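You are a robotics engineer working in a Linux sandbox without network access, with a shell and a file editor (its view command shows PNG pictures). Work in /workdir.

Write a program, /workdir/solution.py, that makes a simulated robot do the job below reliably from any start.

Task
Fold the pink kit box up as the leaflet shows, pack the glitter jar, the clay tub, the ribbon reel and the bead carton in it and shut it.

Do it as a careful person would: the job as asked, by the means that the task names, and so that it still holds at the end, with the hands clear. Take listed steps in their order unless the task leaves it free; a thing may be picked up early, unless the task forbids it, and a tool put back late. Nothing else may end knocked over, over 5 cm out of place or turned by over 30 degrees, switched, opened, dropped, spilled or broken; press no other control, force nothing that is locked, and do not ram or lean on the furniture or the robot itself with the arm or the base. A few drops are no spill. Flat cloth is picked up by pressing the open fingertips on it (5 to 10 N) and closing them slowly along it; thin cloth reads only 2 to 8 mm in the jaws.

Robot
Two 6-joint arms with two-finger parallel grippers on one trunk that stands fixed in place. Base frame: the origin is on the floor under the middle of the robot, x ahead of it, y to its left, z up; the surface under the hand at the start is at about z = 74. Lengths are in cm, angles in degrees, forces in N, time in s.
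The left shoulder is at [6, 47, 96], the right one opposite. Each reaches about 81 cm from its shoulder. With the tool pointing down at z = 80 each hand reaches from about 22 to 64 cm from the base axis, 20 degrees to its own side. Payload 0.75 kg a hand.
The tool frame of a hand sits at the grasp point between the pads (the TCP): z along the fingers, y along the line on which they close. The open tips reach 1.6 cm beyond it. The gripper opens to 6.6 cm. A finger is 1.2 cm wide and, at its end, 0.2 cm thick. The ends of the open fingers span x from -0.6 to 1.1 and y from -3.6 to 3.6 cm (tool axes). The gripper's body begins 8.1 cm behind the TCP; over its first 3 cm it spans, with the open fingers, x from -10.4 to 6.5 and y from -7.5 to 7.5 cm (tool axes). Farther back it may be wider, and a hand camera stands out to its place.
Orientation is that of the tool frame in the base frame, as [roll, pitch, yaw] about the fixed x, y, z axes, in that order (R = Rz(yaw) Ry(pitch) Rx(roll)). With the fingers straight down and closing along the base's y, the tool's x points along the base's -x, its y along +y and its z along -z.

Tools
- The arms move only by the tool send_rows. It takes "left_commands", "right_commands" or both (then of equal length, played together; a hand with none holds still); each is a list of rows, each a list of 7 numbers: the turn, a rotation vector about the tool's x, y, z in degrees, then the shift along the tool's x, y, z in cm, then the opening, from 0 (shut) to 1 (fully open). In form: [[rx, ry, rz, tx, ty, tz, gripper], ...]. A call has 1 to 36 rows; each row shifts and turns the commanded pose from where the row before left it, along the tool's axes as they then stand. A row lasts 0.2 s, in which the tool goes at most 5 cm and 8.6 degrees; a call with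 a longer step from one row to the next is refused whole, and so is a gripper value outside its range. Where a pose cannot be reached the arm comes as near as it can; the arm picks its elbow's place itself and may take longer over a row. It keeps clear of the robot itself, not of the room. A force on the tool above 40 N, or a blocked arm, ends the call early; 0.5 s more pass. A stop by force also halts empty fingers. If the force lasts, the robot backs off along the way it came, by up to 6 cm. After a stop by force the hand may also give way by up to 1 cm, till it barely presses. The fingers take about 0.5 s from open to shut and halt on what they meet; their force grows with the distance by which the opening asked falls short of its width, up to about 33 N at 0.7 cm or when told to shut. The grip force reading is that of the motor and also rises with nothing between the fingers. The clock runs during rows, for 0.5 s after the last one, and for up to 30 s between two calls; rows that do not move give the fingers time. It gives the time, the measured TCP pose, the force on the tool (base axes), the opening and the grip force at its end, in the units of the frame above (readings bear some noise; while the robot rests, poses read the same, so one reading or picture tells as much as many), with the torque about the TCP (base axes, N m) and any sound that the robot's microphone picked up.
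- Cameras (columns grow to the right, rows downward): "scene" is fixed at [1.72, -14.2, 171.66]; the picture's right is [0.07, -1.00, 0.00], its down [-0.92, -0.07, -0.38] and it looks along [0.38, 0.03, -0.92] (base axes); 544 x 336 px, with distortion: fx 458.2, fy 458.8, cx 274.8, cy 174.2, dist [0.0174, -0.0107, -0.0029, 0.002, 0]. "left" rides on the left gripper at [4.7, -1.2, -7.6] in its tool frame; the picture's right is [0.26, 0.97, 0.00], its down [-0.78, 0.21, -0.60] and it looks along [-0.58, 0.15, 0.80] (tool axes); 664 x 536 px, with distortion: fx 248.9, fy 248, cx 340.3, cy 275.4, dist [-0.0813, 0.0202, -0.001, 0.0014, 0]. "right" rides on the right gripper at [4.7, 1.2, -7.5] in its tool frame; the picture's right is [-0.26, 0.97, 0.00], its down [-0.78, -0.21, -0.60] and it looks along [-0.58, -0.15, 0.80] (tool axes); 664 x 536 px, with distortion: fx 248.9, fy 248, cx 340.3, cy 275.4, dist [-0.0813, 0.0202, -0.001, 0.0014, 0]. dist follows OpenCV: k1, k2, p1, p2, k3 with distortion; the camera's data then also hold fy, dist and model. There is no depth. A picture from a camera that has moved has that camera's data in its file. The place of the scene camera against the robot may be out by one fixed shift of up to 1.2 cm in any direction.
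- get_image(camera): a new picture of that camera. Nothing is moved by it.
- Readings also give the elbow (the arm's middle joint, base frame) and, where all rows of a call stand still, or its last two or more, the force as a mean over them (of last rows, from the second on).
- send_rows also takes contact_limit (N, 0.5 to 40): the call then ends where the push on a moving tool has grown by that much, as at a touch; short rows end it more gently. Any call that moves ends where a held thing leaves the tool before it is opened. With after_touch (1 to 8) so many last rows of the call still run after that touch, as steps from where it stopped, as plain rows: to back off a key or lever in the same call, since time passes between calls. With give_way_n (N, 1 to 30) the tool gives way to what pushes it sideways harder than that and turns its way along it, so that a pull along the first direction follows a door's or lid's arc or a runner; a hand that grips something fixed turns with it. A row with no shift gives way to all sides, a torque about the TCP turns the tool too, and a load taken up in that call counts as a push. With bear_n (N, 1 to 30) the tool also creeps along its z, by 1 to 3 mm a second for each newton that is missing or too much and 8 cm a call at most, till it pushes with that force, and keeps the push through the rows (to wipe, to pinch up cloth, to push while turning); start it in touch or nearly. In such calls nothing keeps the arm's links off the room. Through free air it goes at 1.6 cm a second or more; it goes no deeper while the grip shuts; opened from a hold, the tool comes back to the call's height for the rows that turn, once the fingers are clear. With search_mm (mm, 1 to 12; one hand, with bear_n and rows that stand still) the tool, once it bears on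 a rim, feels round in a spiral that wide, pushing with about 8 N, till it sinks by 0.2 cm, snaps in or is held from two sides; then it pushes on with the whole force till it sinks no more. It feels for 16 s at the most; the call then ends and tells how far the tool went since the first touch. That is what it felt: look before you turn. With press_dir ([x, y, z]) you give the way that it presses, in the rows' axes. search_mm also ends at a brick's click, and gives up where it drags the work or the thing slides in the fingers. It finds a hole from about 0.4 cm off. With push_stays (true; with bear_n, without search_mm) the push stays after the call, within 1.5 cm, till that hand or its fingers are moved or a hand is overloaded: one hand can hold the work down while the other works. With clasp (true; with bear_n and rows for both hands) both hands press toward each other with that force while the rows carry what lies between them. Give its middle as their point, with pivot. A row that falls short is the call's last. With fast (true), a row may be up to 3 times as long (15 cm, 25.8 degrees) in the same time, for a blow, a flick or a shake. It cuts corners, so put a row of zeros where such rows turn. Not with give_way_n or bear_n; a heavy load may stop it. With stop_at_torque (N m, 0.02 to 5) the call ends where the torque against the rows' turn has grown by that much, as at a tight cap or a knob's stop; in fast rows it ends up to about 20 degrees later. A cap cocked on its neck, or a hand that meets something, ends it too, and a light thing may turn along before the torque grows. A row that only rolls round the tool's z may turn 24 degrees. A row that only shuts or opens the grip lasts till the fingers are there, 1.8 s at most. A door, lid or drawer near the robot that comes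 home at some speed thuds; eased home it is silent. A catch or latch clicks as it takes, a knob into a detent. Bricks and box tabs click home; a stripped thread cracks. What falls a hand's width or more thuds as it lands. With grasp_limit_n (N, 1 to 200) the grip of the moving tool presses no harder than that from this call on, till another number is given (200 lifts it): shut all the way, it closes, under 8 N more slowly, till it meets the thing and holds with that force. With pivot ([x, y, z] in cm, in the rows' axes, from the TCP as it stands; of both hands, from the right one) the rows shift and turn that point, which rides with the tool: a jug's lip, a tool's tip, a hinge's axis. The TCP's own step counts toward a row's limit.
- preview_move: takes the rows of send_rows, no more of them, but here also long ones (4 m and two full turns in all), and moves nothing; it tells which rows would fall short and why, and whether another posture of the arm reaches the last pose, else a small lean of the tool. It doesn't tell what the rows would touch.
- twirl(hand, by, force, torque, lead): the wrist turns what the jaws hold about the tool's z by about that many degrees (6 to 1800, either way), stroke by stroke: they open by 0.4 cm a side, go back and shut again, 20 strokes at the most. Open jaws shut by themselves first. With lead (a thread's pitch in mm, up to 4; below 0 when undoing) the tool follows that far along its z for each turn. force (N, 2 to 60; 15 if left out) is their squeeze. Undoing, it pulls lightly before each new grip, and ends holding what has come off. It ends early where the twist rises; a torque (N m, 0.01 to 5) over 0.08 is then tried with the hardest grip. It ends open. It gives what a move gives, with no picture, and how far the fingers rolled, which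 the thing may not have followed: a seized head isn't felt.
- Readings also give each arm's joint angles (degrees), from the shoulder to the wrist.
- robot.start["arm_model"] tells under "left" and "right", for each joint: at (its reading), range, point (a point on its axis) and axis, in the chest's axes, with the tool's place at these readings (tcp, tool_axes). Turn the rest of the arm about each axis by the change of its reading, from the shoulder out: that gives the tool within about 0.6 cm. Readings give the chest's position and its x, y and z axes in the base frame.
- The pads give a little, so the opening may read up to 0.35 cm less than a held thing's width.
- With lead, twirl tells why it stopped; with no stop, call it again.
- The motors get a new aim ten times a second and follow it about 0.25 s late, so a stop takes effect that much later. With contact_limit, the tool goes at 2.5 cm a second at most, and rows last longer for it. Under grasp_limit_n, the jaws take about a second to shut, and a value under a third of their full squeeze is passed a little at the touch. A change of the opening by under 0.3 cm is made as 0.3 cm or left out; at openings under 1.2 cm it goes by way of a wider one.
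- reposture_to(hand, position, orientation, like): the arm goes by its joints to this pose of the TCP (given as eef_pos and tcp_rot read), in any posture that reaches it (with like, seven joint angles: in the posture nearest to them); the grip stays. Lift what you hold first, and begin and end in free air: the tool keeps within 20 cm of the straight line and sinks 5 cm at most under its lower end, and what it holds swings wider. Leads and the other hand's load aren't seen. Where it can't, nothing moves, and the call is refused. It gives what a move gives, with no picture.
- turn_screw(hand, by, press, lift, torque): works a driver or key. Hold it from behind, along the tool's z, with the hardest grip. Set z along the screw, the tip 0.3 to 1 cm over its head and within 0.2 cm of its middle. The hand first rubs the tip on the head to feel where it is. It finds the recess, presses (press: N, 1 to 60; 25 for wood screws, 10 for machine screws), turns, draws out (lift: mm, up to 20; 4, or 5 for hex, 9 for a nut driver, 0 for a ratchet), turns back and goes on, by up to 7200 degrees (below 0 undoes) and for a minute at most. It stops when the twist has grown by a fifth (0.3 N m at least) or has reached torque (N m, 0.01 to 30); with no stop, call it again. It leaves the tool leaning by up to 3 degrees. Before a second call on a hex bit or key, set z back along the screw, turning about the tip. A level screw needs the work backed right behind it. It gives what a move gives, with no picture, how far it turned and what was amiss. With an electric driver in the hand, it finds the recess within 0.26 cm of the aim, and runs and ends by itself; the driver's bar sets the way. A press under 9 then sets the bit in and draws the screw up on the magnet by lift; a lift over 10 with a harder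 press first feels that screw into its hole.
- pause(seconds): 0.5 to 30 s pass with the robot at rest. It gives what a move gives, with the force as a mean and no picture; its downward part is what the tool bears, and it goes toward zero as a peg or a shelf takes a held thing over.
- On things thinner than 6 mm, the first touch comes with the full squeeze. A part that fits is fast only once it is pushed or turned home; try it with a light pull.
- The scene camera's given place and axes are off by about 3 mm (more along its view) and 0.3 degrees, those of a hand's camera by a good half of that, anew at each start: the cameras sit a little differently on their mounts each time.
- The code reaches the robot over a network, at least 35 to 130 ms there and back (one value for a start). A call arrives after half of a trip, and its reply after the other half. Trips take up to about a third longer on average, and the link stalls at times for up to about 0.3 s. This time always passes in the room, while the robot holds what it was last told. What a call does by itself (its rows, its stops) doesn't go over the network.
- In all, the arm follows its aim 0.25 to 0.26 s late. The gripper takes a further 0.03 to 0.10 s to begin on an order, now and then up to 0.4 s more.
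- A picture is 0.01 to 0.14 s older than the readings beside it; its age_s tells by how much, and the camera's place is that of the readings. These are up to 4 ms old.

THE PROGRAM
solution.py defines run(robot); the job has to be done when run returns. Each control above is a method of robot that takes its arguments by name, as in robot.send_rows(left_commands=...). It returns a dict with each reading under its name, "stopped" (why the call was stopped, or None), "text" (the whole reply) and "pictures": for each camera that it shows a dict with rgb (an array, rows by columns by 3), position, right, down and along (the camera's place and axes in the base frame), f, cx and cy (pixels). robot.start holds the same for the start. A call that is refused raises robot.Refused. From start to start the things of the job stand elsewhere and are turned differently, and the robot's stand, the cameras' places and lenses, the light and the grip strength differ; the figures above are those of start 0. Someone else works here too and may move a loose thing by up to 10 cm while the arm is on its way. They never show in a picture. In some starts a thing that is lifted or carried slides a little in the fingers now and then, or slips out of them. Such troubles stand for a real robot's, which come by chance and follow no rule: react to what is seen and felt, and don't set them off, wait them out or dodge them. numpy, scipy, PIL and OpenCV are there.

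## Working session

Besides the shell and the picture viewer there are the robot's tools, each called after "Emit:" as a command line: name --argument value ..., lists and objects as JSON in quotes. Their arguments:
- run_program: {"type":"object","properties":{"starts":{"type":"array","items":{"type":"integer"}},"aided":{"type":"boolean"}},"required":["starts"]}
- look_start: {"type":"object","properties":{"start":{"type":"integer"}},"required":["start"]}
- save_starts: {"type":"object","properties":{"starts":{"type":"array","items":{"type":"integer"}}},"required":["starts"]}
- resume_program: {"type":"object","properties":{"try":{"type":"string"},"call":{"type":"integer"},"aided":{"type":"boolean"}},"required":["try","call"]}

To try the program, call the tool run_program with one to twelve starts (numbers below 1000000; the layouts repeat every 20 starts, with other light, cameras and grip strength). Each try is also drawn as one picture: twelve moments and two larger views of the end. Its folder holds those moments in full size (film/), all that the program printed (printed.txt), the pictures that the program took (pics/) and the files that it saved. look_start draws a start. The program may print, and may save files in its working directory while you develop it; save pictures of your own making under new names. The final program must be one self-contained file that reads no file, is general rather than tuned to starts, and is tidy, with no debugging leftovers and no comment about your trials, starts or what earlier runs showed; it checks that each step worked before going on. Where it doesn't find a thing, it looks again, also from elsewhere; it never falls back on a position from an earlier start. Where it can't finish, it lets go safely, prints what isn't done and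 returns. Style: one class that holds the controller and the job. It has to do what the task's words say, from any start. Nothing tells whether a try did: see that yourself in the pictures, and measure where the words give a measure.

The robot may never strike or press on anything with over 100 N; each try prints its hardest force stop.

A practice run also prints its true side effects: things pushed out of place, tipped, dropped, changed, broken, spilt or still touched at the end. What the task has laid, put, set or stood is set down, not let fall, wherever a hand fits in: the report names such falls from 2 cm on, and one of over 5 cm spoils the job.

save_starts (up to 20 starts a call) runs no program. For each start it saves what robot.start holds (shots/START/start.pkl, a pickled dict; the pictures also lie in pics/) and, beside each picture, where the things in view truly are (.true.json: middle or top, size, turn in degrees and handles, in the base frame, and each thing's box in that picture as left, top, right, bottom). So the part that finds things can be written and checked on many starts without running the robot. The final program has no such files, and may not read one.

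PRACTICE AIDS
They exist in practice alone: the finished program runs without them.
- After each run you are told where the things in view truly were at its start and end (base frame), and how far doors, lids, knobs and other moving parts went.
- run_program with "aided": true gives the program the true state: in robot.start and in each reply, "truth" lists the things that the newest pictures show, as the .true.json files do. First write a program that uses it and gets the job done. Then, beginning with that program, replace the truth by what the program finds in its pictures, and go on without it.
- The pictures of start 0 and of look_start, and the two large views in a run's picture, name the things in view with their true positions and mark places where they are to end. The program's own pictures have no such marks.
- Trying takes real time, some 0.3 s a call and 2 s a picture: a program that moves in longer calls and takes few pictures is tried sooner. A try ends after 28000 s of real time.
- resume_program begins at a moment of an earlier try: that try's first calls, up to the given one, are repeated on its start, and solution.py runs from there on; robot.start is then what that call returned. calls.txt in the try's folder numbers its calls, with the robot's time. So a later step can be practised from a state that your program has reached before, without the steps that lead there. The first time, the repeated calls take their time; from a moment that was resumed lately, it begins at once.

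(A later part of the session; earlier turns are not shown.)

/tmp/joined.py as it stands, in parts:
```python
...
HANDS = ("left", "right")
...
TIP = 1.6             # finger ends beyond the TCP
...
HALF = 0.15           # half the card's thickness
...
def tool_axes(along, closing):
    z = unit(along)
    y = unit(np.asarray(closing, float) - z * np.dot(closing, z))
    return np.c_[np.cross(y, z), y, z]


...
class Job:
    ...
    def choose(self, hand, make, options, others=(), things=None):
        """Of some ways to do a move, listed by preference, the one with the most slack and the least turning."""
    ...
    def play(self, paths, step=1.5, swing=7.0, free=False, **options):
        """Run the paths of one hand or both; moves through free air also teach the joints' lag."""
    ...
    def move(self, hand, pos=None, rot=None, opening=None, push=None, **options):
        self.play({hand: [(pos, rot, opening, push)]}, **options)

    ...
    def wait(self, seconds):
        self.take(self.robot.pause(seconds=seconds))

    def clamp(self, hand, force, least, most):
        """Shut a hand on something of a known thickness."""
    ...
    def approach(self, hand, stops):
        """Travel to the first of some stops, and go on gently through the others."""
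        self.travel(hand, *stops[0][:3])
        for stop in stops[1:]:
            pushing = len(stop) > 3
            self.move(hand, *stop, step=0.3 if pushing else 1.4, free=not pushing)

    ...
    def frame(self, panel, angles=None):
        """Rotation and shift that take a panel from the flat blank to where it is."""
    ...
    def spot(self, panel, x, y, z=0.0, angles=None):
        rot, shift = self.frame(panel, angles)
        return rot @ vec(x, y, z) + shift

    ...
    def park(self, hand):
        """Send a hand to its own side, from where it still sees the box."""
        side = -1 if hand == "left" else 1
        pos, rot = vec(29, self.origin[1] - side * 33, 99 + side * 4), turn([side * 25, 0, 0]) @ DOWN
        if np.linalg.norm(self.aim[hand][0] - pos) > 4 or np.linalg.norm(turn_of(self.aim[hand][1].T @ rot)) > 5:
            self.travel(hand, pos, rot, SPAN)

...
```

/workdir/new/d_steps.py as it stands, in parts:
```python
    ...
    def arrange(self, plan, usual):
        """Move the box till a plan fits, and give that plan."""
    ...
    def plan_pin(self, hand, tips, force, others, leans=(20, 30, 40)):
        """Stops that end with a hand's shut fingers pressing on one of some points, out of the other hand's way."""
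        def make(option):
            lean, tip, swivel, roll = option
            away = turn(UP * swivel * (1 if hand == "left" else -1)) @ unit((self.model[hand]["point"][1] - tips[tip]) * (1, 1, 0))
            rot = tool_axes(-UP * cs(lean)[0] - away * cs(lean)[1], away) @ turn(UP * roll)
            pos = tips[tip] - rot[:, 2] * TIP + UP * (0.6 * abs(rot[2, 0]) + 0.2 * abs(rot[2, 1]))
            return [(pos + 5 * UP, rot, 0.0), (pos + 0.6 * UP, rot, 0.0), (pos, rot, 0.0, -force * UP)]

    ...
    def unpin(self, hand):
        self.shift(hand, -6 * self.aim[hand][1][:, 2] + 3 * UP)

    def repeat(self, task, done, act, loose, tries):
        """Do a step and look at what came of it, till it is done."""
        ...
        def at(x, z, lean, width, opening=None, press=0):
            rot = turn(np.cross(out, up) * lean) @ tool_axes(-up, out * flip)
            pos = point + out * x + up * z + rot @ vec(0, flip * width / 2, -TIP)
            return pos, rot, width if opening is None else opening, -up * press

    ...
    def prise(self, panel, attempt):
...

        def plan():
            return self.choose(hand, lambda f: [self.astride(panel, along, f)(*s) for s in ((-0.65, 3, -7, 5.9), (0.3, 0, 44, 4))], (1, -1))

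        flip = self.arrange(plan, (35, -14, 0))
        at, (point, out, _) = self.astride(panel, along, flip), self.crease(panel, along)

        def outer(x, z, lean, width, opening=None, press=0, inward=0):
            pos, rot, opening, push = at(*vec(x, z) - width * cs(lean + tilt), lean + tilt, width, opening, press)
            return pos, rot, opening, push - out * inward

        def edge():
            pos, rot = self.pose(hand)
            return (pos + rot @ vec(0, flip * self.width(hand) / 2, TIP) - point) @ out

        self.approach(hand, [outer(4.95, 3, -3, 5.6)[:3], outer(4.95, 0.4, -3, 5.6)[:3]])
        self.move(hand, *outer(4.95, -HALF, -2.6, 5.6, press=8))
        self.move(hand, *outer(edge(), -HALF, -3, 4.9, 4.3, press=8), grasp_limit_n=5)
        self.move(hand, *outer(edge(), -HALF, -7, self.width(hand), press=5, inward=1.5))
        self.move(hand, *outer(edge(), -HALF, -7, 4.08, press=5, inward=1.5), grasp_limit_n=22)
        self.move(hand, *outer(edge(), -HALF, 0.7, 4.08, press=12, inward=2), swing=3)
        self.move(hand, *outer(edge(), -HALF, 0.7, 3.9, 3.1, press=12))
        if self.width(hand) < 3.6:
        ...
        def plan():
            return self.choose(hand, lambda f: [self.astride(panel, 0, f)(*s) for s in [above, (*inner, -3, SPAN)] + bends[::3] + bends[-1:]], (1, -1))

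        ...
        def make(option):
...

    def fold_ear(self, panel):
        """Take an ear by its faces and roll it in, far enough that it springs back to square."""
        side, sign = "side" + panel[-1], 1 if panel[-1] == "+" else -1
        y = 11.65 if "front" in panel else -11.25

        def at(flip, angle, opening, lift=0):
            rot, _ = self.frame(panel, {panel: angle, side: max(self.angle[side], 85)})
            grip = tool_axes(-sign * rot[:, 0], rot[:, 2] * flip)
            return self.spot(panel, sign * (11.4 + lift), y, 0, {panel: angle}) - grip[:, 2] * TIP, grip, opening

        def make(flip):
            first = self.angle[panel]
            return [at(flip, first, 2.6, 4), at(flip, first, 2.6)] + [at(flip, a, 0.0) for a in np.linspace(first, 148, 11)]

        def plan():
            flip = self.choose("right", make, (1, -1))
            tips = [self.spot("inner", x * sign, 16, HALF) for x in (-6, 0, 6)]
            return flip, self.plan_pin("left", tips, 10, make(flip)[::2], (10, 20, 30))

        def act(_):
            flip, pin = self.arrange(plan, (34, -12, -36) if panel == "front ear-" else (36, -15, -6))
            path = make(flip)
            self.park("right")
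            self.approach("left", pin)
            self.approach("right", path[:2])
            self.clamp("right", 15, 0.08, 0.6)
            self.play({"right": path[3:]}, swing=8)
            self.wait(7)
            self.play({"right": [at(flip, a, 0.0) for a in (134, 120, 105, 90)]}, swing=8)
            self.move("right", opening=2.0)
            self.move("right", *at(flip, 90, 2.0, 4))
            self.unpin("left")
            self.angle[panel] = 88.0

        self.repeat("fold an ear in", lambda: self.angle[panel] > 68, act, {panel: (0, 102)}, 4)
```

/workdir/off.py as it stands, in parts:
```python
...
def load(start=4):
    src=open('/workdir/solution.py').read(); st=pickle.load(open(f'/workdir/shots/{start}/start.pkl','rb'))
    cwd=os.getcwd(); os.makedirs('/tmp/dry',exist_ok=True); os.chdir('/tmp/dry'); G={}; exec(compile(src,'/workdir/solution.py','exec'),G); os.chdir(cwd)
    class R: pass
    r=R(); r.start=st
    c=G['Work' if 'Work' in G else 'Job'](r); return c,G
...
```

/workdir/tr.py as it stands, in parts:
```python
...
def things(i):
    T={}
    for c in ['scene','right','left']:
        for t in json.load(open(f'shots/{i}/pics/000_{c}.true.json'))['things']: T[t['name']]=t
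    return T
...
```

```bash
cd /workdir && cat ex.py
```

```text
def cs(a): return np.cos(np.radians(a)), np.sin(np.radians(a))
class Work(Dev):
    def look(c,tag=''):
        c.sync(); say('LOOK',tag,c.angles())
    def pause(c,t):
        c.reading=c.robot.pause(seconds=t); c.note_move({'right':0})
    def straddle(c,panel,along,flip):
        H,u,n=c.crease(panel,along); ax=np.cross(u,n); R0=tool_axes(-n,u*flip)
        def at(x,z,lean,w,ask=None,push=0):
            R=turn(ax*lean)@R0
            return H+u*x+n*z+R@vec(0,flip*w/2,-TIP),R,w if ask is None else ask,-n*push
        return at
    def best(c,h,make,options=(1,-1),other=None):
        o=c.choose(h,make,options,other); say('TRIAL   chose',h,o,'room %.1f ease %.0f'%c.rating[1:3],c.rating[4])
        if c.rating[1]<-1: raise Unfinished('no room')
        return o
    def slide(c,h,vecs):
        p,R=c.aim[h]; c.move(h,p+vecs,R,free=False)
    def drag(c,x,y,yaw=0):
        h='right'; c.look(); at=c.spot('base',0,-3,HALF); R=tool_axes(-UP,-c.axes[:,0])
        c.travel(h,at+UP*(TIP+3),R,6.); c.move(h,at+UP*(TIP+.5),step=1.5); P=-UP*12
        c.move(h,at+UP*TIP,push=P,free=False)
        B=turn([0,0,yaw]); c.move(h,vec(x,y,TABLE+2*HALF+TIP)+B@vec(0,-3,0),tool_axes(-UP,-B[:,0]),push=P,free=False,step=1,swing=3)
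        c.slide(h,UP*4); c.look('dragged')
    def start_side(c,s,along,top=44,hold=3,lim=22,w=4.08,dx=0,dt=0,only=False):
        h='right'; panel='side'+s
        f=c.best(h,lambda f:[c.straddle(panel,along,f)(-.65,3,-3,5.9),c.straddle(panel,along,f)(.3,0,top,4)])
        at=c.straddle(panel,along,f); H,u,n=c.crease(panel,along)
        def out(x,z,lean,w,ask=None,push=0,inward=0):
            lean+=dt; p,R,ask,F=at(x-w*cs(lean)[0],z-w*cs(lean)[1],lean,w,ask,push); return p,R,ask,F-u*inward
        tip=lambda:(c.pose(h)[0]+c.pose(h)[1]@vec(0,f*c.width(h)/2,TIP)-H)@u
        def rep(t):
            p,R=c.pose(h); ww=c.width(h); c.sync(); H,u,n=c.crease(panel,along)
            a=p+R@vec(0,f*ww/2,TIP)-H; b=p+R@vec(0,-f*ww/2,TIP)-H
            say(f'TRIAL   {t}: got {c.angle[panel]:.1f} outer {a@u:.2f} {a[2]+HALF:.2f} inner {b@u:.2f} {b[2]+HALF:.2f} w {ww} N {c.reading[h+"_finger_force"]} F {c.force(h)}')
        x=4.95+dx
        c.travel(h,*out(x,2,-3,5.6)[:3],height=2); c.move(h,*out(x,.4,-3,5.6),step=1)
        c.move(h,*out(x,-HALF,-2.6,5.6,push=8),free=False); rep('down'); x=tip()
        c.move(h,*out(x,-HALF,-3,4.9,4.3,push=8),free=False,grasp_limit_n=5); rep('drawn'); x=tip()
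        c.move(h,*out(x,-HALF,-7,c.width(h),c.width(h),push=5,inward=1.5),free=False); rep('tilted')
        c.move(h,*out(x,-HALF,-7,w,push=5,inward=1.5),free=False,grasp_limit_n=lim); rep('set'); x=tip()
        c.move(h,*out(x,-HALF,.7,w,push=12,inward=2),free=False,swing=3); rep('level'); x=tip()
        c.move(h,*out(x,-HALF,.7,3.9,3.1,push=12),free=False); rep('squeezed')
        if only or c.width(h)<3.6:
            c.move(h,*out(x,-HALF,0,4.,4.2),free=False); c.move(h,*out(x,1.5,0,4.2),free=False); c.look(); return False
        x0=tip()-4.0
        on=lambda a,ask=3.1,push=10,up=0:at(x0+.3*cs(a)[1],-HALF+up+.3*cs(a)[1],a,4.,ask,push)
        for a in range(11,top+1,11):
            c.move(h,*on(a),free=False,swing=4); rep(a)
        if hold: c.pause(hold)
        c.move(h,*on(top*.45,push=2),free=False)
        c.play({h:[on(top*.45,5.0,0,.2),on(top*.45,5,0,1),on(8,5.,0,4)]},free=False)
        c.look('started'); return True
    def fold_path(c,panel,along,flip,top,press,most=38):
        at=c.straddle(panel,along,flip); L=CREASES[panel][3]; a0=c.angle[panel]
        edge=lambda a:vec(L*cs(a)[0]+HALF*cs(a)[1],L*cs(a)[1]-HALF*cs(a)[0])
        d=min(6.05-edge(a0)[0],4.); inner=vec(-d,HALF); hook=edge(a0)[1]+HALF; path=[]; free=None; lean=-3
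        for a in list(np.arange(a0,top-3,6.))+[top]:
            e=edge(a)-inner
            if free is None and a-lean>58: free=(a,lean)
            if free is None: lean=np.degrees(np.arctan2(e[1],e[0])-np.arcsin(min(1,hook/np.linalg.norm(e))))
            else: lean=np.interp(a,[free[0],max(free[0]+1,115)],[free[1],32])
            if lean>most or (a>112 and d<3): break
            if a-90<lean-4.5: w=e@cs(lean)-0.08*(e@cs(lean+90))
            else:
                nrm=vec(cs(a)[1],-cs(a)[0]); w=(HALF-inner@nrm)/(vec(*cs(lean))@nrm)
            path.append(at(-d,HALF,lean,w,w-np.interp(a,[20,60],[.5,.15]),press)); got=a
        return at,d,path,got
    def fold(c,h,panel,along,top,press=16,lim=12,hold=10):
        flip=c.best(h,lambda f:c.fold_path(panel,along,f,top,press)[2])
        at,d,path,got=c.fold_path(panel,along,flip,top,press); say('TRIAL fold from',c.angle[panel],'to',got,'d',d)
        c.travel(h,*at(-d,5.5,-3,6.6)[:3]); c.move(h,*at(-d,.7,-3,6.6),step=1.2)
        c.move(h,*at(-d,HALF,-3,6.6,push=press),free=False,step=.3)
        c.play({h:path[:1]},free=False,grasp_limit_n=lim,step=.1)
        for k in range(1,len(path),4): c.play({h:path[k:k+4]},free=False)
        c.pause(hold if got==top else 3)
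        back=path[::-1][:int(len(path)*.6):2]
        c.play({h:[(p,R,w+.3,f*.6) for p,R,w,f in back]+[at(-d,HALF,10,6.5,push=3),at(-d,1,8,6.5),at(-d,5.5,3,6.5)]},free=False)
        c.look('folded'); return got==top
    def clamp_wall(c,h,panel,along,depth=2.6,lean=0):
        c.look(); L=CREASES[panel][3]; H,u,n=c.crease(panel,along); co,si=cs(c.angle[panel]); d=u*co+n*si; nr=np.cross(np.cross(u,n),d)
        z=turn(nr*lean)@-d; tip=H+d*(L-depth)
        f=c.best(h,lambda f:[(tip-z*TIP,tool_axes(z,nr*f))]); R=tool_axes(z,nr*f)
        c.travel(h,tip-z*TIP+d*(depth+1.5),R,3.); c.move(h,tip-z*TIP,step=1.5); c.move(h,opening=0,grasp_limit_n=20)
        say('clamped',c.width(h))
    def place(c,x,y,yaw,panel='side+'):
        h='right'; c.clamp_wall(h,panel,-4); c.sync(); p,R=c.pose(h); B=turn([0,0,yaw])@c.axes.T
        c.move(h,vec(x,y,c.origin[2])+B@(p-c.origin),B@R,step=1.5,swing=4); c.settle(h)
        c.move(h,opening=2.5); c.slide(h,UP*5); c.fake(x=x,y=y,yaw=yaw); c.look('placed')
    def park(c,h):
        c.travel(h,vec(28,24,92) if h=='left' else vec(27,-42,97),DOWN)
    def pin(c,h,tips,press=14,leans=(0,10,20,30,40),toward=(0,-30,-60),others=None):
        def mk(o):
            k,az,lean,roll=o; tip=tips[k]
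            away=turn([0,0,az])@unit((c.model[h]['point'][1]-tip)*[1,1,0])
            z=-UP*cs(lean)[0]-away*cs(lean)[1]; R=tool_axes(z,away)@turn([0,0,roll])
            p=tip-z*TIP+UP*(.6*abs(R[2,0])+.2*abs(R[2,1])); return [(p+UP*9,R,0.),(p,R,0.)]
        p,R,w=mk(c.best(h,mk,[(k,az,l,r) for k in range(len(tips)) for az in toward for l in leans for r in range(0,360,45)],others))[1]
        c.travel(h,p+UP*3,R,w); c.move(h,p+UP*.6,step=1.2); c.move(h,p,push=-UP*press,step=.3,free=False)
        say('TRIAL pinned',c.pose(h)[0]-p,c.force(h))
    def unpin(c,h,up=8):
        c.slide(h,UP*up)
    def wall_grip(c,panel,along,lean,flip,depth=2.4):
        L=CREASES[panel][3]; H,u,n=c.crease(panel,along); co,si=cs(c.angle[panel]); d=u*co+n*si; nr=np.cross(np.cross(u,n),d)
        z=turn(c.axes[:,0]*lean)@-d if 'side' in panel else turn(nr*lean)@-d
        z=unit(z-nr*(z@nr)); return H+d*(L-depth)-z*TIP,tool_axes(z,nr*flip),d
    def hoist_path(c,panel,wall,along,top,o):
        H,u,n=c.crease(panel); ax=np.cross(n,u); H=H-UP*HALF
        p,R,d=c.wall_grip(wall,along,*o)
        return [(p+d*4,R,3.),(p,R,3.)]+[(H+turn(ax*a)@(p-H),turn(ax*a)@R,0.) for a in np.linspace(0,top,7)]
    def hoist(c,panel,tips,wall,along,top,hold=5,leans=(15,30),pins=(20,30,40),toward=(0,-30)):
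        # turn the box about the crease of a pinned panel
        h='right'; c.look(); far=[(vec(0,0,0),DOWN,0.)]
        o=c.best(h,lambda o:c.hoist_path(panel,wall,along,top,o),[(l,f) for l in leans for f in (1,-1)],far)
        c.pin('left',tips,leans=pins,toward=toward,others=c.hoist_path(panel,wall,along,top,o)[1::3]+c.hoist_path(panel,wall,along,top,o)[-1:])
        c.look(); path=c.hoist_path(panel,wall,along,top,o)
        c.travel(h,*path[0]); c.move(h,*path[1],step=1.5); c.move(h,opening=0,grasp_limit_n=25); c.move(h); c.look('clamped %s'%c.width(h))
        for k in (3,6):
            c.play({h:path[k:k+3]},free=False,swing=5); say('TRIAL hoist',c.angles(),c.force(h),c.force('left'))
        c.pause(hold); c.pic('scene','hoist')
        c.play({h:path[-2:4:-1]},free=False,swing=5); c.slide('left',-c.aim['left'][1][:,2]*7+UP*3)
        c.play({h:path[4:1:-1]},free=False,swing=5); c.move(h,opening=2.5); c.move(h,*path[0][:2]); c.fake(**{panel:25}); c.look('hoisted')
    def roll_path(c,flip,tilt,lean0=25):
        X,Y,Z=c.axes.T; a0=c.angle['front']
        def at(y,z,lean,w,force=(0,0),ask=None):
            R=turn(-X*lean)@turn(-Y*tilt)@tool_axes(-Z,Y*flip)
            return c.origin+Y*y+Z*(z+.6*cs(tilt)[1])+R@vec(0,flip*w/2,-TIP),R,w if ask is None else ask,Y*force[0]+Z*force[1]
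        edge=lambda a:vec(7.65+9.6*cs(a)[0]+.15*cs(a)[1],9.6*cs(a)[1]-.15*cs(a)[0])
        e=edge(a0); up=[at(e[0]+1.5,e[1]+4,lean0,1.5),at(e[0]+1.5,max(.8,e[1]-2),lean0,1.5)]
        for a in np.linspace(a0,90,8): e=edge(a); up.append(at(e[0]+.2,max(.8,e[1]-2),lean0,1.5,2*vec(-cs(a)[1],cs(a)[0])))
        def on(a,t,lean,w,f,r=2.8):
            co,si=cs(t); p=vec(7.65+4.51*cs(a)[0],4.51*cs(a)[1])+.69*vec(*cs(90+min(t,np.interp(t,[90,170],[65,90]))))+r*vec(-si,co)+.15*vec(co,si)
            if w is None: w=7.8+4.51*cs(a)[0]-p[0]+np.interp(t,[105,150],[.4,0])
            return at(p[0]+(.2 if t<90 else 0),p[1],lean,w,-f*vec(co,si) if t<=90 else (0,-f*si))
        over=[on(92,t,lean0*(1-t/75),np.interp(t,[0,75],[1.5,4.0]),5) for t in range(15,76,15)]
        down=[on(88,68,0,4,1),on(c.FW,68,0,4,1)]+[on(np.interp(t,[135,180],[c.FW,90]),t,0,None,5) for t in range(90,181,15)]
        return up,over,down
    FW=84
    def roll(c,pin=True):
        h='left'; c.look(); far=[(vec(0,0,0),DOWN,0.)]
        o=c.best(h,lambda o:sum(c.roll_path(*o),[]),[(f,t) for t in (0,10,20) for f in (1,-1)],far)
        if pin: c.pin('right',[c.spot('base',0,y,HALF) for y in (-2,-4)],leans=(20,30,40),toward=(0,30),others=sum(c.roll_path(*o),[])[9::3],press=10)
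        c.look(); up,over,down=c.roll_path(*o)
        c.travel(h,*up[0][:3]); c.move(h,*up[1],step=1.5)
        for part in [up[2:],over,down[:2]]+[[d] for d in down[2:]]:
            c.play({h:part},free=False,step=1,swing=4); say('TRIAL roll',c.angles(),c.pose(h)[0]-c.aim[h][0],c.force(h),c.width(h))
            if part[0] is down[3]: c.pic('right','over')
        c.move(h,opening=0,grasp_limit_n=200,free=False); c.pause(1); say('TRIAL squeezed',c.angles(),c.width(h),[l for l in c.reading['text'].split('\n') if 'click' in l]); c.pic('right','sq')
        c.move(h,opening=3,free=False); c.slide(h,UP*7+c.axes[:,1]*2); c.look('rolled'); c.pic('right','rolled')
    def ear_path(c,panel,flip,top=150):
        sg=1 if panel[-1]=='+' else -1; fy=1 if 'front' in panel else -1
        r=4.3 if fy>0 else 3.9; a0=c.angle[panel]; side='side'+panel[-1]
        def at(a,w,up=0):
            ang={panel:a}; rot,_=c.frame(panel,{panel:a,side:max(c.angle[side],85)}); z=-sg*rot[:,0]
            return c.spot(panel,sg*(11.4+up),fy*(7.35+r),0,ang)-z*TIP,tool_axes(z,rot[:,2]*flip),w
        return at,[at(a0,2.4,4),at(a0,2.4)]+[at(a,0.) for a in np.linspace(a0,top,11)]
    def fold_ear(c,panel,f,top=150,hold=10):
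        h='right'; c.look(); at,path=c.ear_path(panel,f,top)
        c.travel(h,*path[0]); c.move(h,*path[1],step=1.5); c.move(h,opening=0,grasp_limit_n=15); c.move(h); say('TRIAL clamped',c.width(h))
        c.play({h:path[3:]},free=False,swing=8); say('TRIAL ear',c.angles(),c.force(h))
        c.pause(hold); back=top*.645-5
        c.play({h:[at(a,0.) for a in np.linspace(top,back,5)[1:]]},free=False,swing=8); c.move(h,opening=2.); c.move(h,*at(back,2.,4)); c.fake(**{panel:90}); c.look('ear done')
    def ears(c):
        for s in '+-':
            c.look(); names=['back ear'+s,'front ear'+s]; far=[(vec(0,0,0),DOWN,0.)]
            fl=[c.best('right',lambda f:c.ear_path(n,f)[1],other=far) for n in names]
            sweep=c.ear_path(names[1],fl[1])[1]
            if s=='+' or c.room('right',sweep)<1.5:
                if s=='-': c.unpin('left')
                c.pin('left',[c.spot('inner',x,16,HALF) for x in (0,-6,6)],press=10,leans=(10,20,30),others=sweep[::2])
            for n,f in zip(names,fl): c.fold_ear(n,f)
        c.unpin('left')
    def fake(c,x=None,y=None,yaw=None,**ang):
        if x and 'truth' not in c.reading: c.T['pink kit box'].update(centre=[x,y,74.1],yaw=yaw+180)
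        for n,k in NAMES.items():
            if k in ang and n not in c.fresh: c.T.setdefault(n,{})['now']=ang[k]
    def rep(c,t,h='right'): say('TRIAL',t,c.angles(),c.pose(h)[0]-c.aim[h][0],c.force(h),c.width(h),*[l for l in c.reading['text'].split('\n') if 'heard' in l])
    def front_grip(c,flip,tilt,z=1.7):
        X,Y,Z=c.axes.T; R=turn(-Y*tilt)@tool_axes(-Z,Y*flip); return c.spot('base',0,7.32,z)-R[:,2]*TIP,R
    def hold_front(c):
        h='left'; c.look()
        mk=lambda o:[(c.front_grip(*o)[0]+UP*k,c.front_grip(*o)[1],3.5) for k in (5,0)]
        path=mk(c.best(h,mk,[(f,t) for t in (0,10,20) for f in (1,-1)]))
        c.travel(h,*path[0]); c.move(h,*path[1],step=1.5); c.move(h,opening=0,grasp_limit_n=25); c.move(h); c.look('held %s'%c.width(h))
        p,R=c.pose(h); c.held=c.axes.T@(p-c.origin),c.axes.T@R; c.aim[h]=p,R
    def box_at(c,x,y,yaw,tilt=0):
        B=turn([0,0,yaw]); edge=vec(x,y,TABLE)+B[:,1]*7.8; c.axes=B@turn([-tilt,0,0]); c.origin=edge+c.axes@vec(0,-7.8,HALF)
        return c.origin+c.axes@c.held[0],c.axes@c.held[1],0.
    def lid_pose(c,panel,x,y,n,flip,w,ang,tilt=0):
        rot,_=c.frame(panel,ang); z=turn(rot[:,2]*tilt)@rot[:,1]
        return c.spot(panel,x,y,n,ang)-z*TIP,tool_axes(z,rot[:,2]*flip),w
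    def shut(c,h,lim=30):
        c.move(h,opening=0,grasp_limit_n=lim,free=False)
        for _ in range(3):
            w=c.width(h)
            if w<.3: break
            c.move(h,free=False)
            if w-c.width(h)<.05: break
    def raise_lid(c,x,y,yaw):
        h='right'; c.move('left',*c.box_at(x,y,yaw),step=1.5,swing=4,free=False); c.fake(x=x,y=y,yaw=yaw); c.rep('moved','left')
        c.move('left',*c.box_at(x,y,yaw,18),step=1,swing=3,free=False); c.rep('tilted','left')
        at=lambda f,b,w,yy=-27.3:c.lid_pose('flap',0,yy,0,f,w,{'back':b,'lid':np.interp(b,[0,30],[0,12])*(w==0)})
        def mk(f):
            c.box_at(x,y,yaw,18); a=[at(f,-2,5.,-32),at(f,-2,5.)]; c.box_at(x,y,yaw)
            return a+[at(f,b,0.) for b in range(30,91,10)]
        f=c.best(h,mk); path=mk(f)
        c.travel(h,*path[0],height=12); c.move(h,*path[1],step=1.5); c.shut(h); c.rep('clamped')
        L=[];Rr=[]
        for k in range(1,7): L.append(c.box_at(x,y,yaw,18-3*k)); Rr.append(at(f,5*k,0.))
        c.play({'left':L,h:Rr},free=False,swing=8); c.rep('lowered')
        c.play({h:path[3:]},free=False,swing=6); c.rep('up'); c.pause(10); c.pic('scene','up')
        c.play({h:[at(f,b,0.) for b in (80,70,60)]+[at(f,50,0.01)]},free=False); c.move(h,opening=4); c.move(h,*at(f,50,4.,-32)); c.fake(back=50,lid=0); c.look('raised')
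    def fold_wing(c,s,top=115,hold=5):
        h='right'; c.look(); sg=1 if s=='+' else -1; P='wing'+s; b0=c.angle['back']; a0=c.angle[P]
        at=lambda f,a,w,y=-22.6:c.lid_pose(P,sg*10.7,y,0,f,w,{P:a},sg*25*min(1,a/100)**2)
        mk=lambda f:[at(f,a0,5.,-27),at(f,a0,5.)]+[at(f,a,0.) for a in np.linspace(a0,top,9)]
        f=c.best(h,mk); path=mk(f)
        c.travel(h,*path[0],height=21); c.move(h,*path[1],step=1.5); c.shut(h); c.rep('clamped')
        c.play({h:path[3:7]},free=False); c.rep('roll'); c.play({h:path[7:]},free=False); c.rep('roll'); c.pause(hold); c.pic('scene','wing'+s)
        c.play({h:[at(f,a,0.) for a in (95,80,65)]},free=False); c.move(h,opening=1.6); c.move(h,*at(f,65,1.6,-31)); c.fake(**{P:60}); c.look('wing')
    def fold_flap(c,top=125,hold=30,low=22):
        h='right'; c.look(); b0=c.angle['back']
        at=lambda f,a,b,w,y=-27.8:c.lid_pose('flap',0,y,0,f,w,{'flap':a,'back':b})
        mk=lambda f:[at(f,0,b0,5.,-32.5),at(f,0,b0,5.)]+[at(f,top*k,b0+(low-b0)*min(1,k*1.3),0.) for k in np.linspace(0,1,9)]
        f=c.best(h,mk); path=mk(f)
        c.travel(h,*path[0],height=21); c.move(h,*path[1],step=1.5); c.shut(h); c.rep('clamped')
        c.play({h:path[3:7]},free=False); c.rep('swing'); c.play({h:path[7:]},free=False); c.rep('swing'); c.pause(hold); c.pic('scene','flap')
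        c.play({h:[at(f,a,b,0.) for a,b in ((top*.85,low+8),(top*.7,low+16),(top*.57,b0))]},free=False); c.move(h,opening=2.5); c.move(h,*at(f,top*.57,b0,2.5,-32.5)); c.fake(flap=70); c.look('flap')
    def hem_pose(c,panel,f,a,back=0,extra=0,lift=6,r=2.6,out=0,ov=0):
        keep=c.angle['back']; c.angle['back']+=lift
        H,u,n=c.crease(panel,0 if panel=='flap' else -1.5); along=c.frame('lid')[0][:,1]; c.angle['back']=keep
        co,si=cs(a/2); b=n*co-u*si; e=u*co+n*si; w=2*(r*co+HALF*si)+extra; mid=H+b*(r*si-back)-u*ov
        if panel=='flap': z=b
        else: z=unit(along+b*.25*co); mid=mid-b*.7*co-along*out
        return mid-z*TIP,tool_axes(z,e*f),min(w,6.5)
    def hem(c,panel,ov,top=165,hold=5):
        h='right'; c.look(); a0=c.angle[panel]; at=lambda *a,**k:c.hem_pose(panel,*a,**k)
        mk=lambda f:[at(f,a0,6,.6,out=2),at(f,a0,0,.3)]+[at(f,a,ov=ov*k) for a,k in ((a0+4,.4),(a0+10,.7),((a0+115)/2,.9),(105,1),(118,.9),(130,.7),(150,.4),(top,.2))]
        f=c.best(h,mk); path=mk(f)
        c.travel(h,*path[0],height=21); c.move(h,*path[1],step=1.5,free=False,grasp_limit_n=20); c.rep('hem')
        for k in range(2,10,2): c.play({h:path[k:k+2]},step=1,swing=4,free=False); c.rep('hem')
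        c.pause(hold); c.pic('scene','hem'+panel); c.rep('held')
        c.play({h:[at(f,130,0,.3,lift=3),at(f,100,0,.8,lift=0),at(f,100,5,1,lift=0,out=2)]},free=False); c.fake(**{panel:100}); c.look('hemmed')
    def shift_box(c,x,y,yaw):
        c.move('left',*c.box_at(x,y,yaw),step=1.5,swing=3,free=False); c.fake(x=x,y=y,yaw=yaw); c.move('left',push=-UP*12,free=False)
    def roll_wing(c,s,top=150,tilt=45,hold=6):
        h='right'; c.slide(h,UP*3); c.pic('scene','w'); c.look(); sg=1 if s=='+' else -1; P='wing'+s; a0=c.angle[P]
        def at(f,a,w,out=0):
            p,R,w=c.lid_pose(P,sg*10.8,-23.2,0,f,w,{P:a},sg*tilt); return p-R[:,2]*out,R,w
        def mk(o):
            f=o[0]; c.box_at(o[1],-6,o[2])
            return [at(f,a0,5.,4),at(f,a0,5.)]+[at(f,a,0.) for a in np.linspace(a0,top,9)]
        o=c.best(h,mk,[(f,x,yaw) for f in (1,-1) for x in (35,32,38) for yaw in -sg*np.array([10,18,26])]); f=o[0]
        c.shift_box(o[1],-6,o[2]); path=mk(o)
        c.travel(h,*path[0],height=21); c.move(h,*path[1],step=1.5); c.shut(h); c.rep('clamped')
        for k in (3,7,9): c.play({h:path[k:k+(4 if k==3 else 2)]},free=False); c.rep('roll')
        c.pause(hold); c.pic('scene','wing'+s)
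        c.play({h:[at(f,a,0.) for a in (130,110,90)]},free=False); c.move(h,opening=1.6); c.move(h,*at(f,90,1.6,5)); c.fake(**{P:85}); c.look('wing')
    def stop_front(c):
        h='left'; c.move(h,opening=2.5,free=False); c.slide(h,UP*6); c.look(); X,Y,Z=c.axes.T
        def mk(o):
            co,si=cs(o[0]); z=unit(-Z*co-Y*si); R=tool_axes(z,X*o[1]); p=c.spot('base',0,7.6,4.65)-.6*(Y*co-Z*si)-z*TIP
            return [(p+Z*4,R,0.),(p+Z*.5,R,0.),(p,R,0.,-Z*14)]
        path=mk(c.best(h,mk,[(l,f) for l in (40,) for f in (1,-1)]))
        c.travel(h,*path[0]); c.move(h,*path[1],step=1.5); c.move(h,*path[2],step=.3,free=False); c.rep('stop','left')
    def push_pose(c,f,b,l,off=0,force=0,drop=False):
        ang={'back':b,'lid':l}; rot,_=c.frame('lid',ang); X,Y,Z=c.axes.T; t=b+l
        r=np.interp(t,[110,147],[10,5.1]); tip=c.spot('lid',2,-12.14-r,-HALF-off-.1,ang); co,si=cs(np.interp(t,[45,90,110,147],[12,20,32,65]))
        z=Y*co-Z*si; e=Y*si+Z*co; w=np.interp(t,[110,147],[0,6.5])
        if drop:
            e=tip-c.spot('base',2,-7.9,3.3); w=min(6.6,np.linalg.norm(e)); e=unit(e); z=np.cross(e,X)
        return tip-e*w/2-z*TIP,tool_axes(z,e*f),w,-UP*force
    def corner(c,f,l,a,r=2.2,back=0,extra=0,ov=0):
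        keep=dict(c.angle); c.angle.update(back=90,lid=l); H,u,n=c.crease('flap',-2); c.angle=keep
        co,si=cs(a/2); b=n*co-u*si; e=u*co+n*si; mid=H+b*(r*si-back)-u*ov
        return mid-b*TIP,tool_axes(b,e*f),2*(r*co+HALF*si)+extra
    def close_lid(c,ov=1.2):
        h='right'; c.look(); b0=c.angle['back']; a0=c.angle['flap']; X,Y,Z=c.axes.T
        mk=lambda f:[c.push_pose(f,b0,0,2)]+[c.push_pose(f,b,0) for b in np.linspace(b0,90,5)]+[c.push_pose(f,90,l,0,3) for l in (14,28,43,57)]+[c.push_pose(f,90,57,0,3,True)]
        f=c.best(h,mk); path=mk(f)
        c.travel(h,path[0][0]-Y*5,*path[0][1:3],height=18); c.play({h:path[0:6]},step=1.5,free=False); c.rep('back up')
        for k in (6,8,10): c.play({h:path[k:k+2]},step=1,free=False); c.rep('lid')
        L='left'; c.slide(L,UP*.8+Y*1); c.slide(L,UP*3+Y*4); c.look()
        mk=lambda g:[c.corner(g,57,a0,2.4,4.5,1),c.corner(g,59,a0,2.4,0,.3)]+[c.corner(g,l,a,ov=ov*k) for l,a,k in ((61,a0+10,.5),(63,85,.8),(65,100,1),(67,110,1),(72,110,1),(76,110,1),(80,108,.8))]
        g=c.best(L,mk); path=mk(g)
        c.travel(L,*path[0],height=16); c.pic('left','before')
        for p in path[1:]: c.move(L,*p,step=.7,free=False); c.rep('tuck %s'%c.reading['left_finger_force'],L)
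        c.pic('left','tucked')
        def at(z,lean,w,F=0):
            co,si=cs(lean); zz=-Z*co-Y*si; e=Y*co-Z*si; return c.spot('base',-2,4.,z)+e*w/2-zz*TIP,tool_axes(zz,e*g),w,-UP*F
        c.move(L,*at(6.7,15,5),free=False); c.rep('opened',L); c.move(L,*at(4.6,0,5.5,8),step=.7,free=False); c.rep('pressed',L); c.pause(8)
        c.slide(L,UP*6+Y*3); c.rep('left off'); c.slide(h,UP*2-Y*1); c.slide(h,UP*6); c.rep('off'); c.pause(20); c.pic('scene','off'); c.pic('left','off'); c.look()
```

```bash
cd /workdir && python3 - <<'E'
s=open('new/d_steps.py').read()
old=s[s.index('        def plan():\n            flip = self.choose("right", make, (1, -1))'):s.index('        self.repeat("fold an ear in"')]
new='''        def plan():
            flip = self.choose(hand, make, (1, -1))
            tips = [self.spot("inner" if hand == "right" else "lid", x * sign, 16 if hand == "right" else -14, HALF) for x in (-6, 0, 6)]
            return flip, self.plan_pin(helper, tips, 10, make(flip)[::2], (10, 20, 30))

        def act(_):
            flip, pin = self.arrange(plan, (36, -14, -6))
            path = make(flip)
            self.park(hand)
            self.approach(helper, pin)
            self.approach(hand, path[:2])
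            self.clamp(hand, 15, 0.08, 0.6)
            self.play({hand: path[3:]}, swing=8)
            self.wait(7)
            self.play({hand: [at(flip, a, 0.0) for a in (134, 120, 105, 90)]}, swing=8)
            self.move(hand, opening=2.0)
            self.move(hand, *at(flip, 90, 2.0, 4))
            self.unpin(helper)
            self.angle[panel] = 88.0

'''
s=s.replace(old,new)
s=s.replace('''        y = 11.65 if "front" in panel else -11.25
''','''        y = 11.65 if "front" in panel else -11.25
        hand, helper = HANDS if panel == "front ear-" else HANDS[::-1]
''')
open('new/d_steps.py','w').write(s)
E
./mk && for i in 0 1 3 4 10 12; do (timeout 300 python3 dry.py $i > /tmp/dry_$i.txt 2>&1 &) ; done; sleep 60; cat /tmp/dry_{0,1,3,4,10,12}.txt; nproc
```

```text
CAL [ 42.1 -18.5  10. ] (array([ 62.1, -18.5,  74. ]), array([-0.91, -0.  ,  0.41]))
PLACE fold_ear [ 38.  -18.5 -12. ] clear 0.4 r:-1 ease 2.0 l:(10,0,0,225) goods 1.0 2s
PLACE fold_ear None clear 0.4 l:none 5s
TROUBLE Unfinished('the left hand finds no way to its work')
PLACE fold_ear None clear 0.4 l:none 5s
TROUBLE Unfinished('the left hand finds no way to its work')
PLACE fold_ear None clear 0.4 l:none 4s
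TROUBLE Unfinished('the left hand finds no way to its work')
PLACE fold_ear None clear 0.4 l:none 4s
TROUBLE Unfinished('the left hand finds no way to its work')
UNFINISHED could not fold an ear in: the left hand finds no way to its work
== 0 39s
CAL [ 34.8 -16.7 -19. ] (array([ 53.3, -16.7,  74. ]), array([-0.91,  0.05,  0.41]))
PLACE stroke [ 39.5 -14.  -12. ] clear 2.0 r:1 stand 1.8 0s
PLACE fold_ear [ 36.5 -17.    0. ] clear 2.0 r:-1 ease 2.0 l:(20,0,0,0) all 2.2 0s
PLACE fold_ear [ 35.  -12.5 -18. ] clear 1.4 l:-1 stand 1.6 r:(10,0,0,90) ease 2.1 0s
DONE
== 1 20s
CAL [ 33.4 -11.8 -36. ] (array([ 55.9, -11.8,  74. ]), array([-0.91, -0.08,  0.41]))
PLACE stroke [ 39.5 -14.  -12. ] clear 1.7 r:1 stand 1.8 0s
PLACE fold_ear [ 36.5 -17.    0. ] clear 4.4 r:-1 ease 2.0 l:(20,0,0,0) all 2.2 0s
PLACE fold_ear [ 38.  -12.5 -12. ] clear 0.7 l:-1 ease 1.6 r:(10,0,0,90) ease 2.9 0s
DONE
== 3 20s
CAL [ 35.5 -13.9   0. ] (array([ 56. , -13.9,  74. ]), array([-0.91, -0.03,  0.41]))
PLACE stroke [ 39.5 -14.  -12. ] clear 1.5 r:1 stand 1.8 0s
PLACE fold_ear [ 36.5 -17.    0. ] clear 5.0 r:-1 ease 2.0 l:(20,0,0,0) all 2.2 0s
PLACE fold_ear [ 33.5 -14.  -24. ] clear 1.2 l:-1 stand 1.6 r:(10,0,-30,135) ease 2.0 0s
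DONE
== 4 20s
CAL [ 44.7 -21.9   7. ] (array([ 65.7, -21.9,  74. ]), array([-0.91,  0.05,  0.41]))
PLACE fold_ear [ 38.5 -21.5   6. ] clear 0.1 r:-1 ease 4.0 l:(20,0,0,0) goods 2.0 3s
PLACE fold_ear None clear 0.1 l:none 7s
TROUBLE Unfinished('the left hand finds no way to its work')
PLACE fold_ear None clear 0.1 l:none 6s
TROUBLE Unfinished('the left hand finds no way to its work')
PLACE fold_ear None clear 0.1 l:none 6s
TROUBLE Unfinished('the left hand finds no way to its work')
PLACE fold_ear None clear 0.1 l:none 7s
TROUBLE Unfinished('the left hand finds no way to its work')
UNFINISHED could not fold an ear in: the left hand finds no way to its work
== 10 47s
CAL [ 32.2 -11.7 -30. ] (array([ 57.2, -11.7,  74. ]), array([-0.91,  0.05,  0.41]))
PLACE stroke [ 39.5 -14.  -12. ] clear 2.1 r:1 stand 1.8 0s
PLACE fold_ear [ 36.5 -17.    0. ] clear 5.3 r:-1 ease 2.0 l:(20,0,0,0) all 2.2 0s
PLACE fold_ear [ 35.  -12.5 -24. ] clear 0.5 l:-1 stand 2.4 r:(10,0,0,90) ease 1.9 0s
DONE
== 12 19s
2
```

```bash
cd /workdir && cat > t12.py <<'E'
import pickle,numpy as np,tr
np.set_printoptions(precision=1,suppress=True,linewidth=200)
s=pickle.load(open('shots/0/start.pkl','rb'))
for h in ('left','right'): print(h,s['arm_model'][h]['range'],s['arm_model'][h]['at'])
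for i in range(20):
    T=tr.things(i); b=T['pink kit box']; bd=[v for k,v in T.items() if 'board' in k]
    print(i,np.round(b['centre'][:2],1),round((b['yaw']+360)%360-180),[(x['centre'][:2],round(x['yaw'])) for x in bd],[T[n]['centre'][:2] for n in ('ribbon reel','clay tub','bead carton','glitter jar') if n in T])
E
python3 t12.py
```

```text
left [[-175.0, 175.0], [-104.0, 70.0], [0.0, 0.0], [2.0, 178.0], [-175.0, 175.0], [-105.0, 126.0], [-175.0, 175.0]] [51.43, 13.72, 0.0, 75.7, 0.02, 91.49, 51.19]
right [[-175.0, 175.0], [-104.0, 70.0], [0.0, 0.0], [2.0, 178.0], [-175.0, 175.0], [-105.0, 126.0], [-175.0, 175.0]] [40.55, 6.82, 0.0, 81.47, 0.02, 92.71, 40.3]
0 [ 42.1 -18.5] 10 [([37.4, 10.7], -80)] [[31.8, 13.7], [43.1, 7.6], [33.2, 5.9], [41.7, 15.5]]
1 [ 34.8 -16.7] -19 [([34.4, 17.3], -87)] [[29.2, 21.0], [39.6, 13.6], [29.6, 13.0], [39.1, 21.6]]
2 [ 34.2 -12.4] -7 [] [[28.0, 20.0], [38.3, 12.3], [28.3, 12.0], [38.0, 20.3]]
3 [ 33.4 -11.8] -36 [([35.3, 16.6], -104)] [[31.4, 21.6], [39.2, 11.5], [29.5, 13.9], [41.1, 19.2]]
4 [ 35.5 -13.9] 0 [([33.8, 15.7], -94)] [[29.1, 20.0], [38.5, 11.3], [28.5, 12.1], [39.1, 19.3]]
5 [ 32.9 -11.6] 19 [] [[30.6, 21.2], [38.8, 11.4], [29.0, 13.4], [40.4, 19.2]]
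6 [ 33.5 -14.7] 13 [] [[28.8, 18.1], [39.8, 11.4], [29.9, 10.1], [38.7, 19.4]]
7 [ 34.6 -15.2] -28 [([34.9, 14.6], -82)] [[29.4, 17.8], [40.4, 11.3], [30.5, 9.9], [39.3, 19.2]]
8 [ 37.3 -12.8] 11 [([34.9, 15.6], -96)] [[30.4, 20.1], [39.4, 11.1], [29.5, 12.2], [40.3, 19.1]]
9 [ 33.4 -12.2] -21 [([35.8, 17.2], -113)] [[32.8, 22.8], [38.9, 11.5], [29.6, 15.4], [42.0, 18.9]]
10 [ 44.7 -21.9] 7 [([42.7, 6.2], -83)] [[37.2, 9.6], [48.1, 2.9], [38.2, 1.6], [47.1, 10.8]]
11 [ 35.1 -15.4] -4 [([33.8, 16.4], -89)] [[28.7, 20.2], [38.9, 12.5], [28.9, 12.2], [38.7, 20.5]]
12 [ 32.2 -11.7] -30 [] [[29.5, 21.0], [38.5, 11.9], [28.6, 13.1], [39.4, 19.9]]
13 [ 32.2 -17.2] 8 [([35.0, 14.4], -82)] [[29.5, 17.7], [40.5, 11.0], [30.6, 9.7], [39.4, 19.0]]
14 [ 32.9 -11.7] -16 [([34.6, 18.4], -89)] [[29.5, 22.3], [39.7, 14.5], [29.7, 14.3], [39.5, 22.5]]
15 [ 35.8 -15.7] 0 [([34.0, 18.7], -94)] [[29.3, 23.1], [38.7, 14.4], [28.7, 15.1], [39.3, 22.4]]
16 [ 36.3 -17.8] -17 [([34.1, 17.1], -83)] [[28.7, 20.4], [39.6, 13.7], [29.7, 12.5], [38.6, 21.6]]
17 [ 36.7 -11.3] -8 [([34.4, 18.8], -107)] [[30.8, 24.1], [38.1, 13.6], [28.5, 16.5], [40.4, 21.2]]
18 [ 30.8 -17.2] -24 [([33.7, 16.5], -83)] [[28.3, 19.9], [39.1, 13.1], [29.2, 12.0], [38.2, 21.1]]
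19 [ 30.1 -13.4] -7 [([33.1, 16.4], -88)] [[28.0, 20.2], [38.2, 12.5], [28.2, 12.2], [38.0, 20.5]]
```

```bash
cd /workdir && python3 - <<'E'
s=open('new/d_steps.py').read()
old=s[s.index('    def fold_ear(self, panel):'):]
new='''    def fold_ear(self, panel):
        """Take an ear by its faces and roll it in, far enough that it springs back to square."""
        side, sign = "side" + panel[-1], 1 if panel[-1] == "+" else -1
        y = 11.65 if "front" in panel else -11.25

        def at(flip, angle, opening, lift=0, lead=0):
            rot, _ = self.frame(panel, {panel: max(angle, lead), side: max(self.angle[side], 85)})
            grip = tool_axes(-sign * rot[:, 0], rot[:, 2] * flip)
            return self.spot(panel, sign * (11.4 + lift), y, 0, {panel: angle}) - grip[:, 2] * TIP, grip, opening

        def make(option):
            (flip, lead), first = option, self.angle[panel]
            opening = 2.6 + lead / 25
            return [at(flip, first, opening, 4, lead), at(flip, first, opening, 0, lead), at(flip, max(first, lead), opening)] + [
                at(flip, angle, 0.0) for angle in np.linspace(max(first, lead), 148, 10)[1:]]

        def plan():
            option = self.choose("right", make, list(product((1,) if panel == "front ear-" else (1, -1), (0, 15, 30))))
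            tips = [self.spot("inner", x * sign, 16, HALF) for x in (-6, 0, 6)]
            return option, self.plan_pin("left", tips, 10, make(option)[1::2], (10, 20, 30))

        def act(_):
            option, pin = self.arrange(plan, (35, -14, -15) if panel == "front ear-" else (36, -15, -6))
            path, flip = make(option), option[0]
            self.park("right")
            self.approach("left", pin)
            self.approach("right", path[:3])
            self.clamp("right", 15, 0.08, 0.6)
            self.play({"right": path[3:]}, swing=8)
            self.wait(7)
            self.play({"right": [at(flip, a, 0.0) for a in (134, 120, 105, 90)]}, swing=8)
            self.move("right", opening=2.0)
            self.move("right", *at(flip, 90, 2.0, 4))
            self.unpin("left")
            self.angle[panel] = 88.0

        self.repeat("fold an ear in", lambda: self.angle[panel] > 68, act, {panel: (0, 102)}, 4)
'''
s=s.replace(old,new)
open('new/d_steps.py','w').write(s)
E
./mk && (timeout 300 python3 dry.py 0 1 3 > /tmp/dry_a.txt 2>&1 &) ; timeout 300 python3 dry.py 10 4 12; sleep 5; cat /tmp/dry_a.txt
```

```text
CAL [ 44.7 -21.9   7. ] (array([ 65.7, -21.9,  74. ]), array([-0.91,  0.05,  0.41]))
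PLACE fold_ear [ 38.5 -21.5   6. ] clear 0.1 r:(-1,0) ease 4.0 l:(20,0,0,0) all 1.8 2s
PLACE fold_ear [ 35.5 -23.  -12. ] clear 0.2 r:(1,30) stand 1.2 l:(30,0,-30,45) ease 0.6 10s
DONE
CAL [ 35.5 -13.9   0. ] (array([ 56. , -13.9,  74. ]), array([-0.91, -0.03,  0.41]))
PLACE stroke [ 39.5 -14.  -12. ] clear 1.5 r:1 stand 1.8 0s
PLACE fold_ear [ 33.5 -14.  -12. ] clear 1.8 r:(-1,0) ease 2.3 l:(20,0,-30,0) all 1.7 0s
DONE
CAL [ 32.2 -11.7 -30. ] (array([ 57.2, -11.7,  74. ]), array([-0.91,  0.05,  0.41]))
PLACE stroke [ 39.5 -14.  -12. ] clear 2.1 r:1 stand 1.8 0s
PLACE fold_ear [ 33.5 -14.  -12. ] clear 1.8 r:(-1,0) ease 2.3 l:(20,0,-30,0) all 1.7 0s
DONE
== 10 19s
== 4 6s
== 12 5s
CAL [ 42.1 -18.5  10. ] (array([ 62.1, -18.5,  74. ]), array([-0.91, -0.  ,  0.41]))
PLACE fold_ear [ 38.  -18.5   0. ] clear 1.0 r:(-1,0) ease 1.9 l:(20,0,-30,90) goods 1.0 2s
PLACE fold_ear [ 35. -20.  -6.] clear 1.6 r:(1,30) stand 1.2 l:(30,0,-30,315) all 1.9 5s
DONE
CAL [ 34.8 -16.7 -19. ] (array([ 53.3, -16.7,  74. ]), array([-0.91,  0.05,  0.41]))
PLACE stroke [ 39.5 -14.  -12. ] clear 2.0 r:1 stand 1.8 0s
PLACE fold_ear [ 33.5 -14.  -12. ] clear 1.8 r:(-1,0) ease 2.3 l:(20,0,-30,0) all 1.7 0s
DONE
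CAL [ 33.4 -11.8 -36. ] (array([ 55.9, -11.8,  74. ]), array([-0.91, -0.08,  0.41]))
PLACE stroke [ 39.5 -14.  -12. ] clear 1.7 r:1 stand 1.8 0s
PLACE fold_ear [ 33.5 -14.  -12. ] clear 1.9 r:(-1,0) ease 2.3 l:(20,0,-30,0) all 1.7 0s
DONE
== 0 15s
== 1 5s
== 3 7s
```

Emit:
run_program --starts '[4]' --aided true

```text
start 4: the program ran to its end; ended at 791 s after 379 calls; force stops 1, the hardest at 44 N; side effects: none; picture: runs/042_start4/film.png
truly, at the start (base frame, cm): pink kit box middle [35.5, -13.9, 74.1], turned -180.0 degrees; glitter jar middle [39.1, 19.3, 76.5], turned -94.0 degrees; pink kit box inside top [35.5, -14.1, 74.3], turned -180.0 degrees; clay tub middle [38.5, 11.3, 76.4], turned -94.0 degrees; ribbon reel middle [29.1, 20.0, 75.9], turned -94.0 degrees; bead carton middle [28.5, 12.1, 76.0], turned -94.0 degrees; kit goods board middle [33.8, 15.7, 74.4], turned -94.0 degrees; pink kit box right side middle [24.6, -14.0, 74.1], turned to 0.0 degrees (shut 90.0, open 0.0); pink kit box right front ear middle [24.5, -3.8, 74.1], turned to -0.0 degrees (shut 90.0, open 0.0); pink kit box front wall middle [35.4, -4.0, 74.1], turned to -0.0 degrees (shut 90.0, open 0.0); pink kit box inner wall middle [35.4, 1.2, 74.1], turned to 0.0 degrees (shut 90.0, open 0.0); pink kit box wall top middle [35.4, -1.4, 74.1], turned to -0.0 degrees (shut 90.0, open 0.0); pink kit box right back ear middle [24.6, -23.8, 74.1], turned to 0.0 degrees (shut 90.0, open 0.0); pink kit box back wall middle [35.5, -23.8, 74.1], turned to -0.0 degrees (shut 90.0, open 0.0); pink kit box left side middle [46.4, -13.8, 74.1], turned to 0.0 degrees (shut 90.0, open 0.0); pink kit box left front ear middle [46.3, -3.6, 74.1], turned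 to -0.0 degrees (shut 90.0, open 0.0)
truly, at the end (base frame, cm): pink kit box middle [34.1, -14.2, 74.2], turned -179.0 degrees; glitter jar middle [39.1, 19.3, 76.5], turned -94.0 degrees; pink kit box inside top [34.1, -14.4, 74.3], turned -179.0 degrees; clay tub middle [38.5, 11.3, 76.4], turned -94.0 degrees; ribbon reel middle [29.1, 20.0, 75.9], turned -94.0 degrees; bead carton middle [28.5, 12.1, 76.0], turned -94.0 degrees; pink kit box left back ear middle [40.8, -21.5, 76.8], turned to 87.1 degrees (shut 90.0, open 0.0); pink kit box left side middle [43.1, -14.0, 76.4], turned to 79.8 degrees (shut 90.0, open 0.0); pink kit box right back ear middle [27.5, -22.4, 76.9], turned to 72.6 degrees (shut 90.0, open 0.0); pink kit box back wall middle [34.3, -24.1, 74.2], turned to 0.3 degrees (shut 90.0, open 0.0); kit goods board middle [33.8, 15.7, 74.4], turned -94.0 degrees; pink kit box left front ear middle [40.2, -6.6, 77.0], turned to 86.3 degrees (shut 90.0, open 0.0); pink kit box right side middle [25.0, -14.4, 76.4], turned to 77.9 degrees (shut 90.0, open 0.0); pink kit box lid middle [34.5, -33.5, 74.2], turned to -0.0 degrees (shut 90.0, open 0.0); pink kit box right front ear middle [27.6, -6.8, 77.0], turned to 86.4 degrees (shut 90.0, open 0.0); pink kit box left lid wing middle [44.4, -33.6, 74.2], turned to 1.0 degrees (shut 90.0, open 0.0)
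truly, parts that move: pink kit box right side turns from 90 (shut) to 0 (open) degrees: 0 at the start, 0 to 132.7 on the way, 77.9 at the end; pink kit box right front ear turns from 90 (shut) to 0 (open) degrees: -0 at the start, -0.2 to 146.5 on the way, 86.4 at the end; pink kit box front wall turns from 90 (shut) to 0 (open) degrees: -0 at the start, -2 to 2.5 on the way, -1.3 at the end; pink kit box inner wall turns from 90 (shut) to 0 (open) degrees: 0 at the start, 0 to 2.1 on the way, 0.7 at the end; pink kit box wall top turns from 90 (shut) to 0 (open) degrees: -0 at the start, -0.1 to 1.3 on the way, 0.4 at the end; pink kit box right back ear turns from 90 (shut) to 0 (open) degrees: 0 at the start, -1.4 to 129.2 on the way, 72.6 at the end; pink kit box back wall turns from 90 (shut) to 0 (open) degrees: -0 at the start, -6.2 to 2.7 on the way, 0.3 at the end; pink kit box left side turns from 90 (shut) to 0 (open) degrees: 0 at the start, 0 to 136 on the way, 79.8 at the end
```

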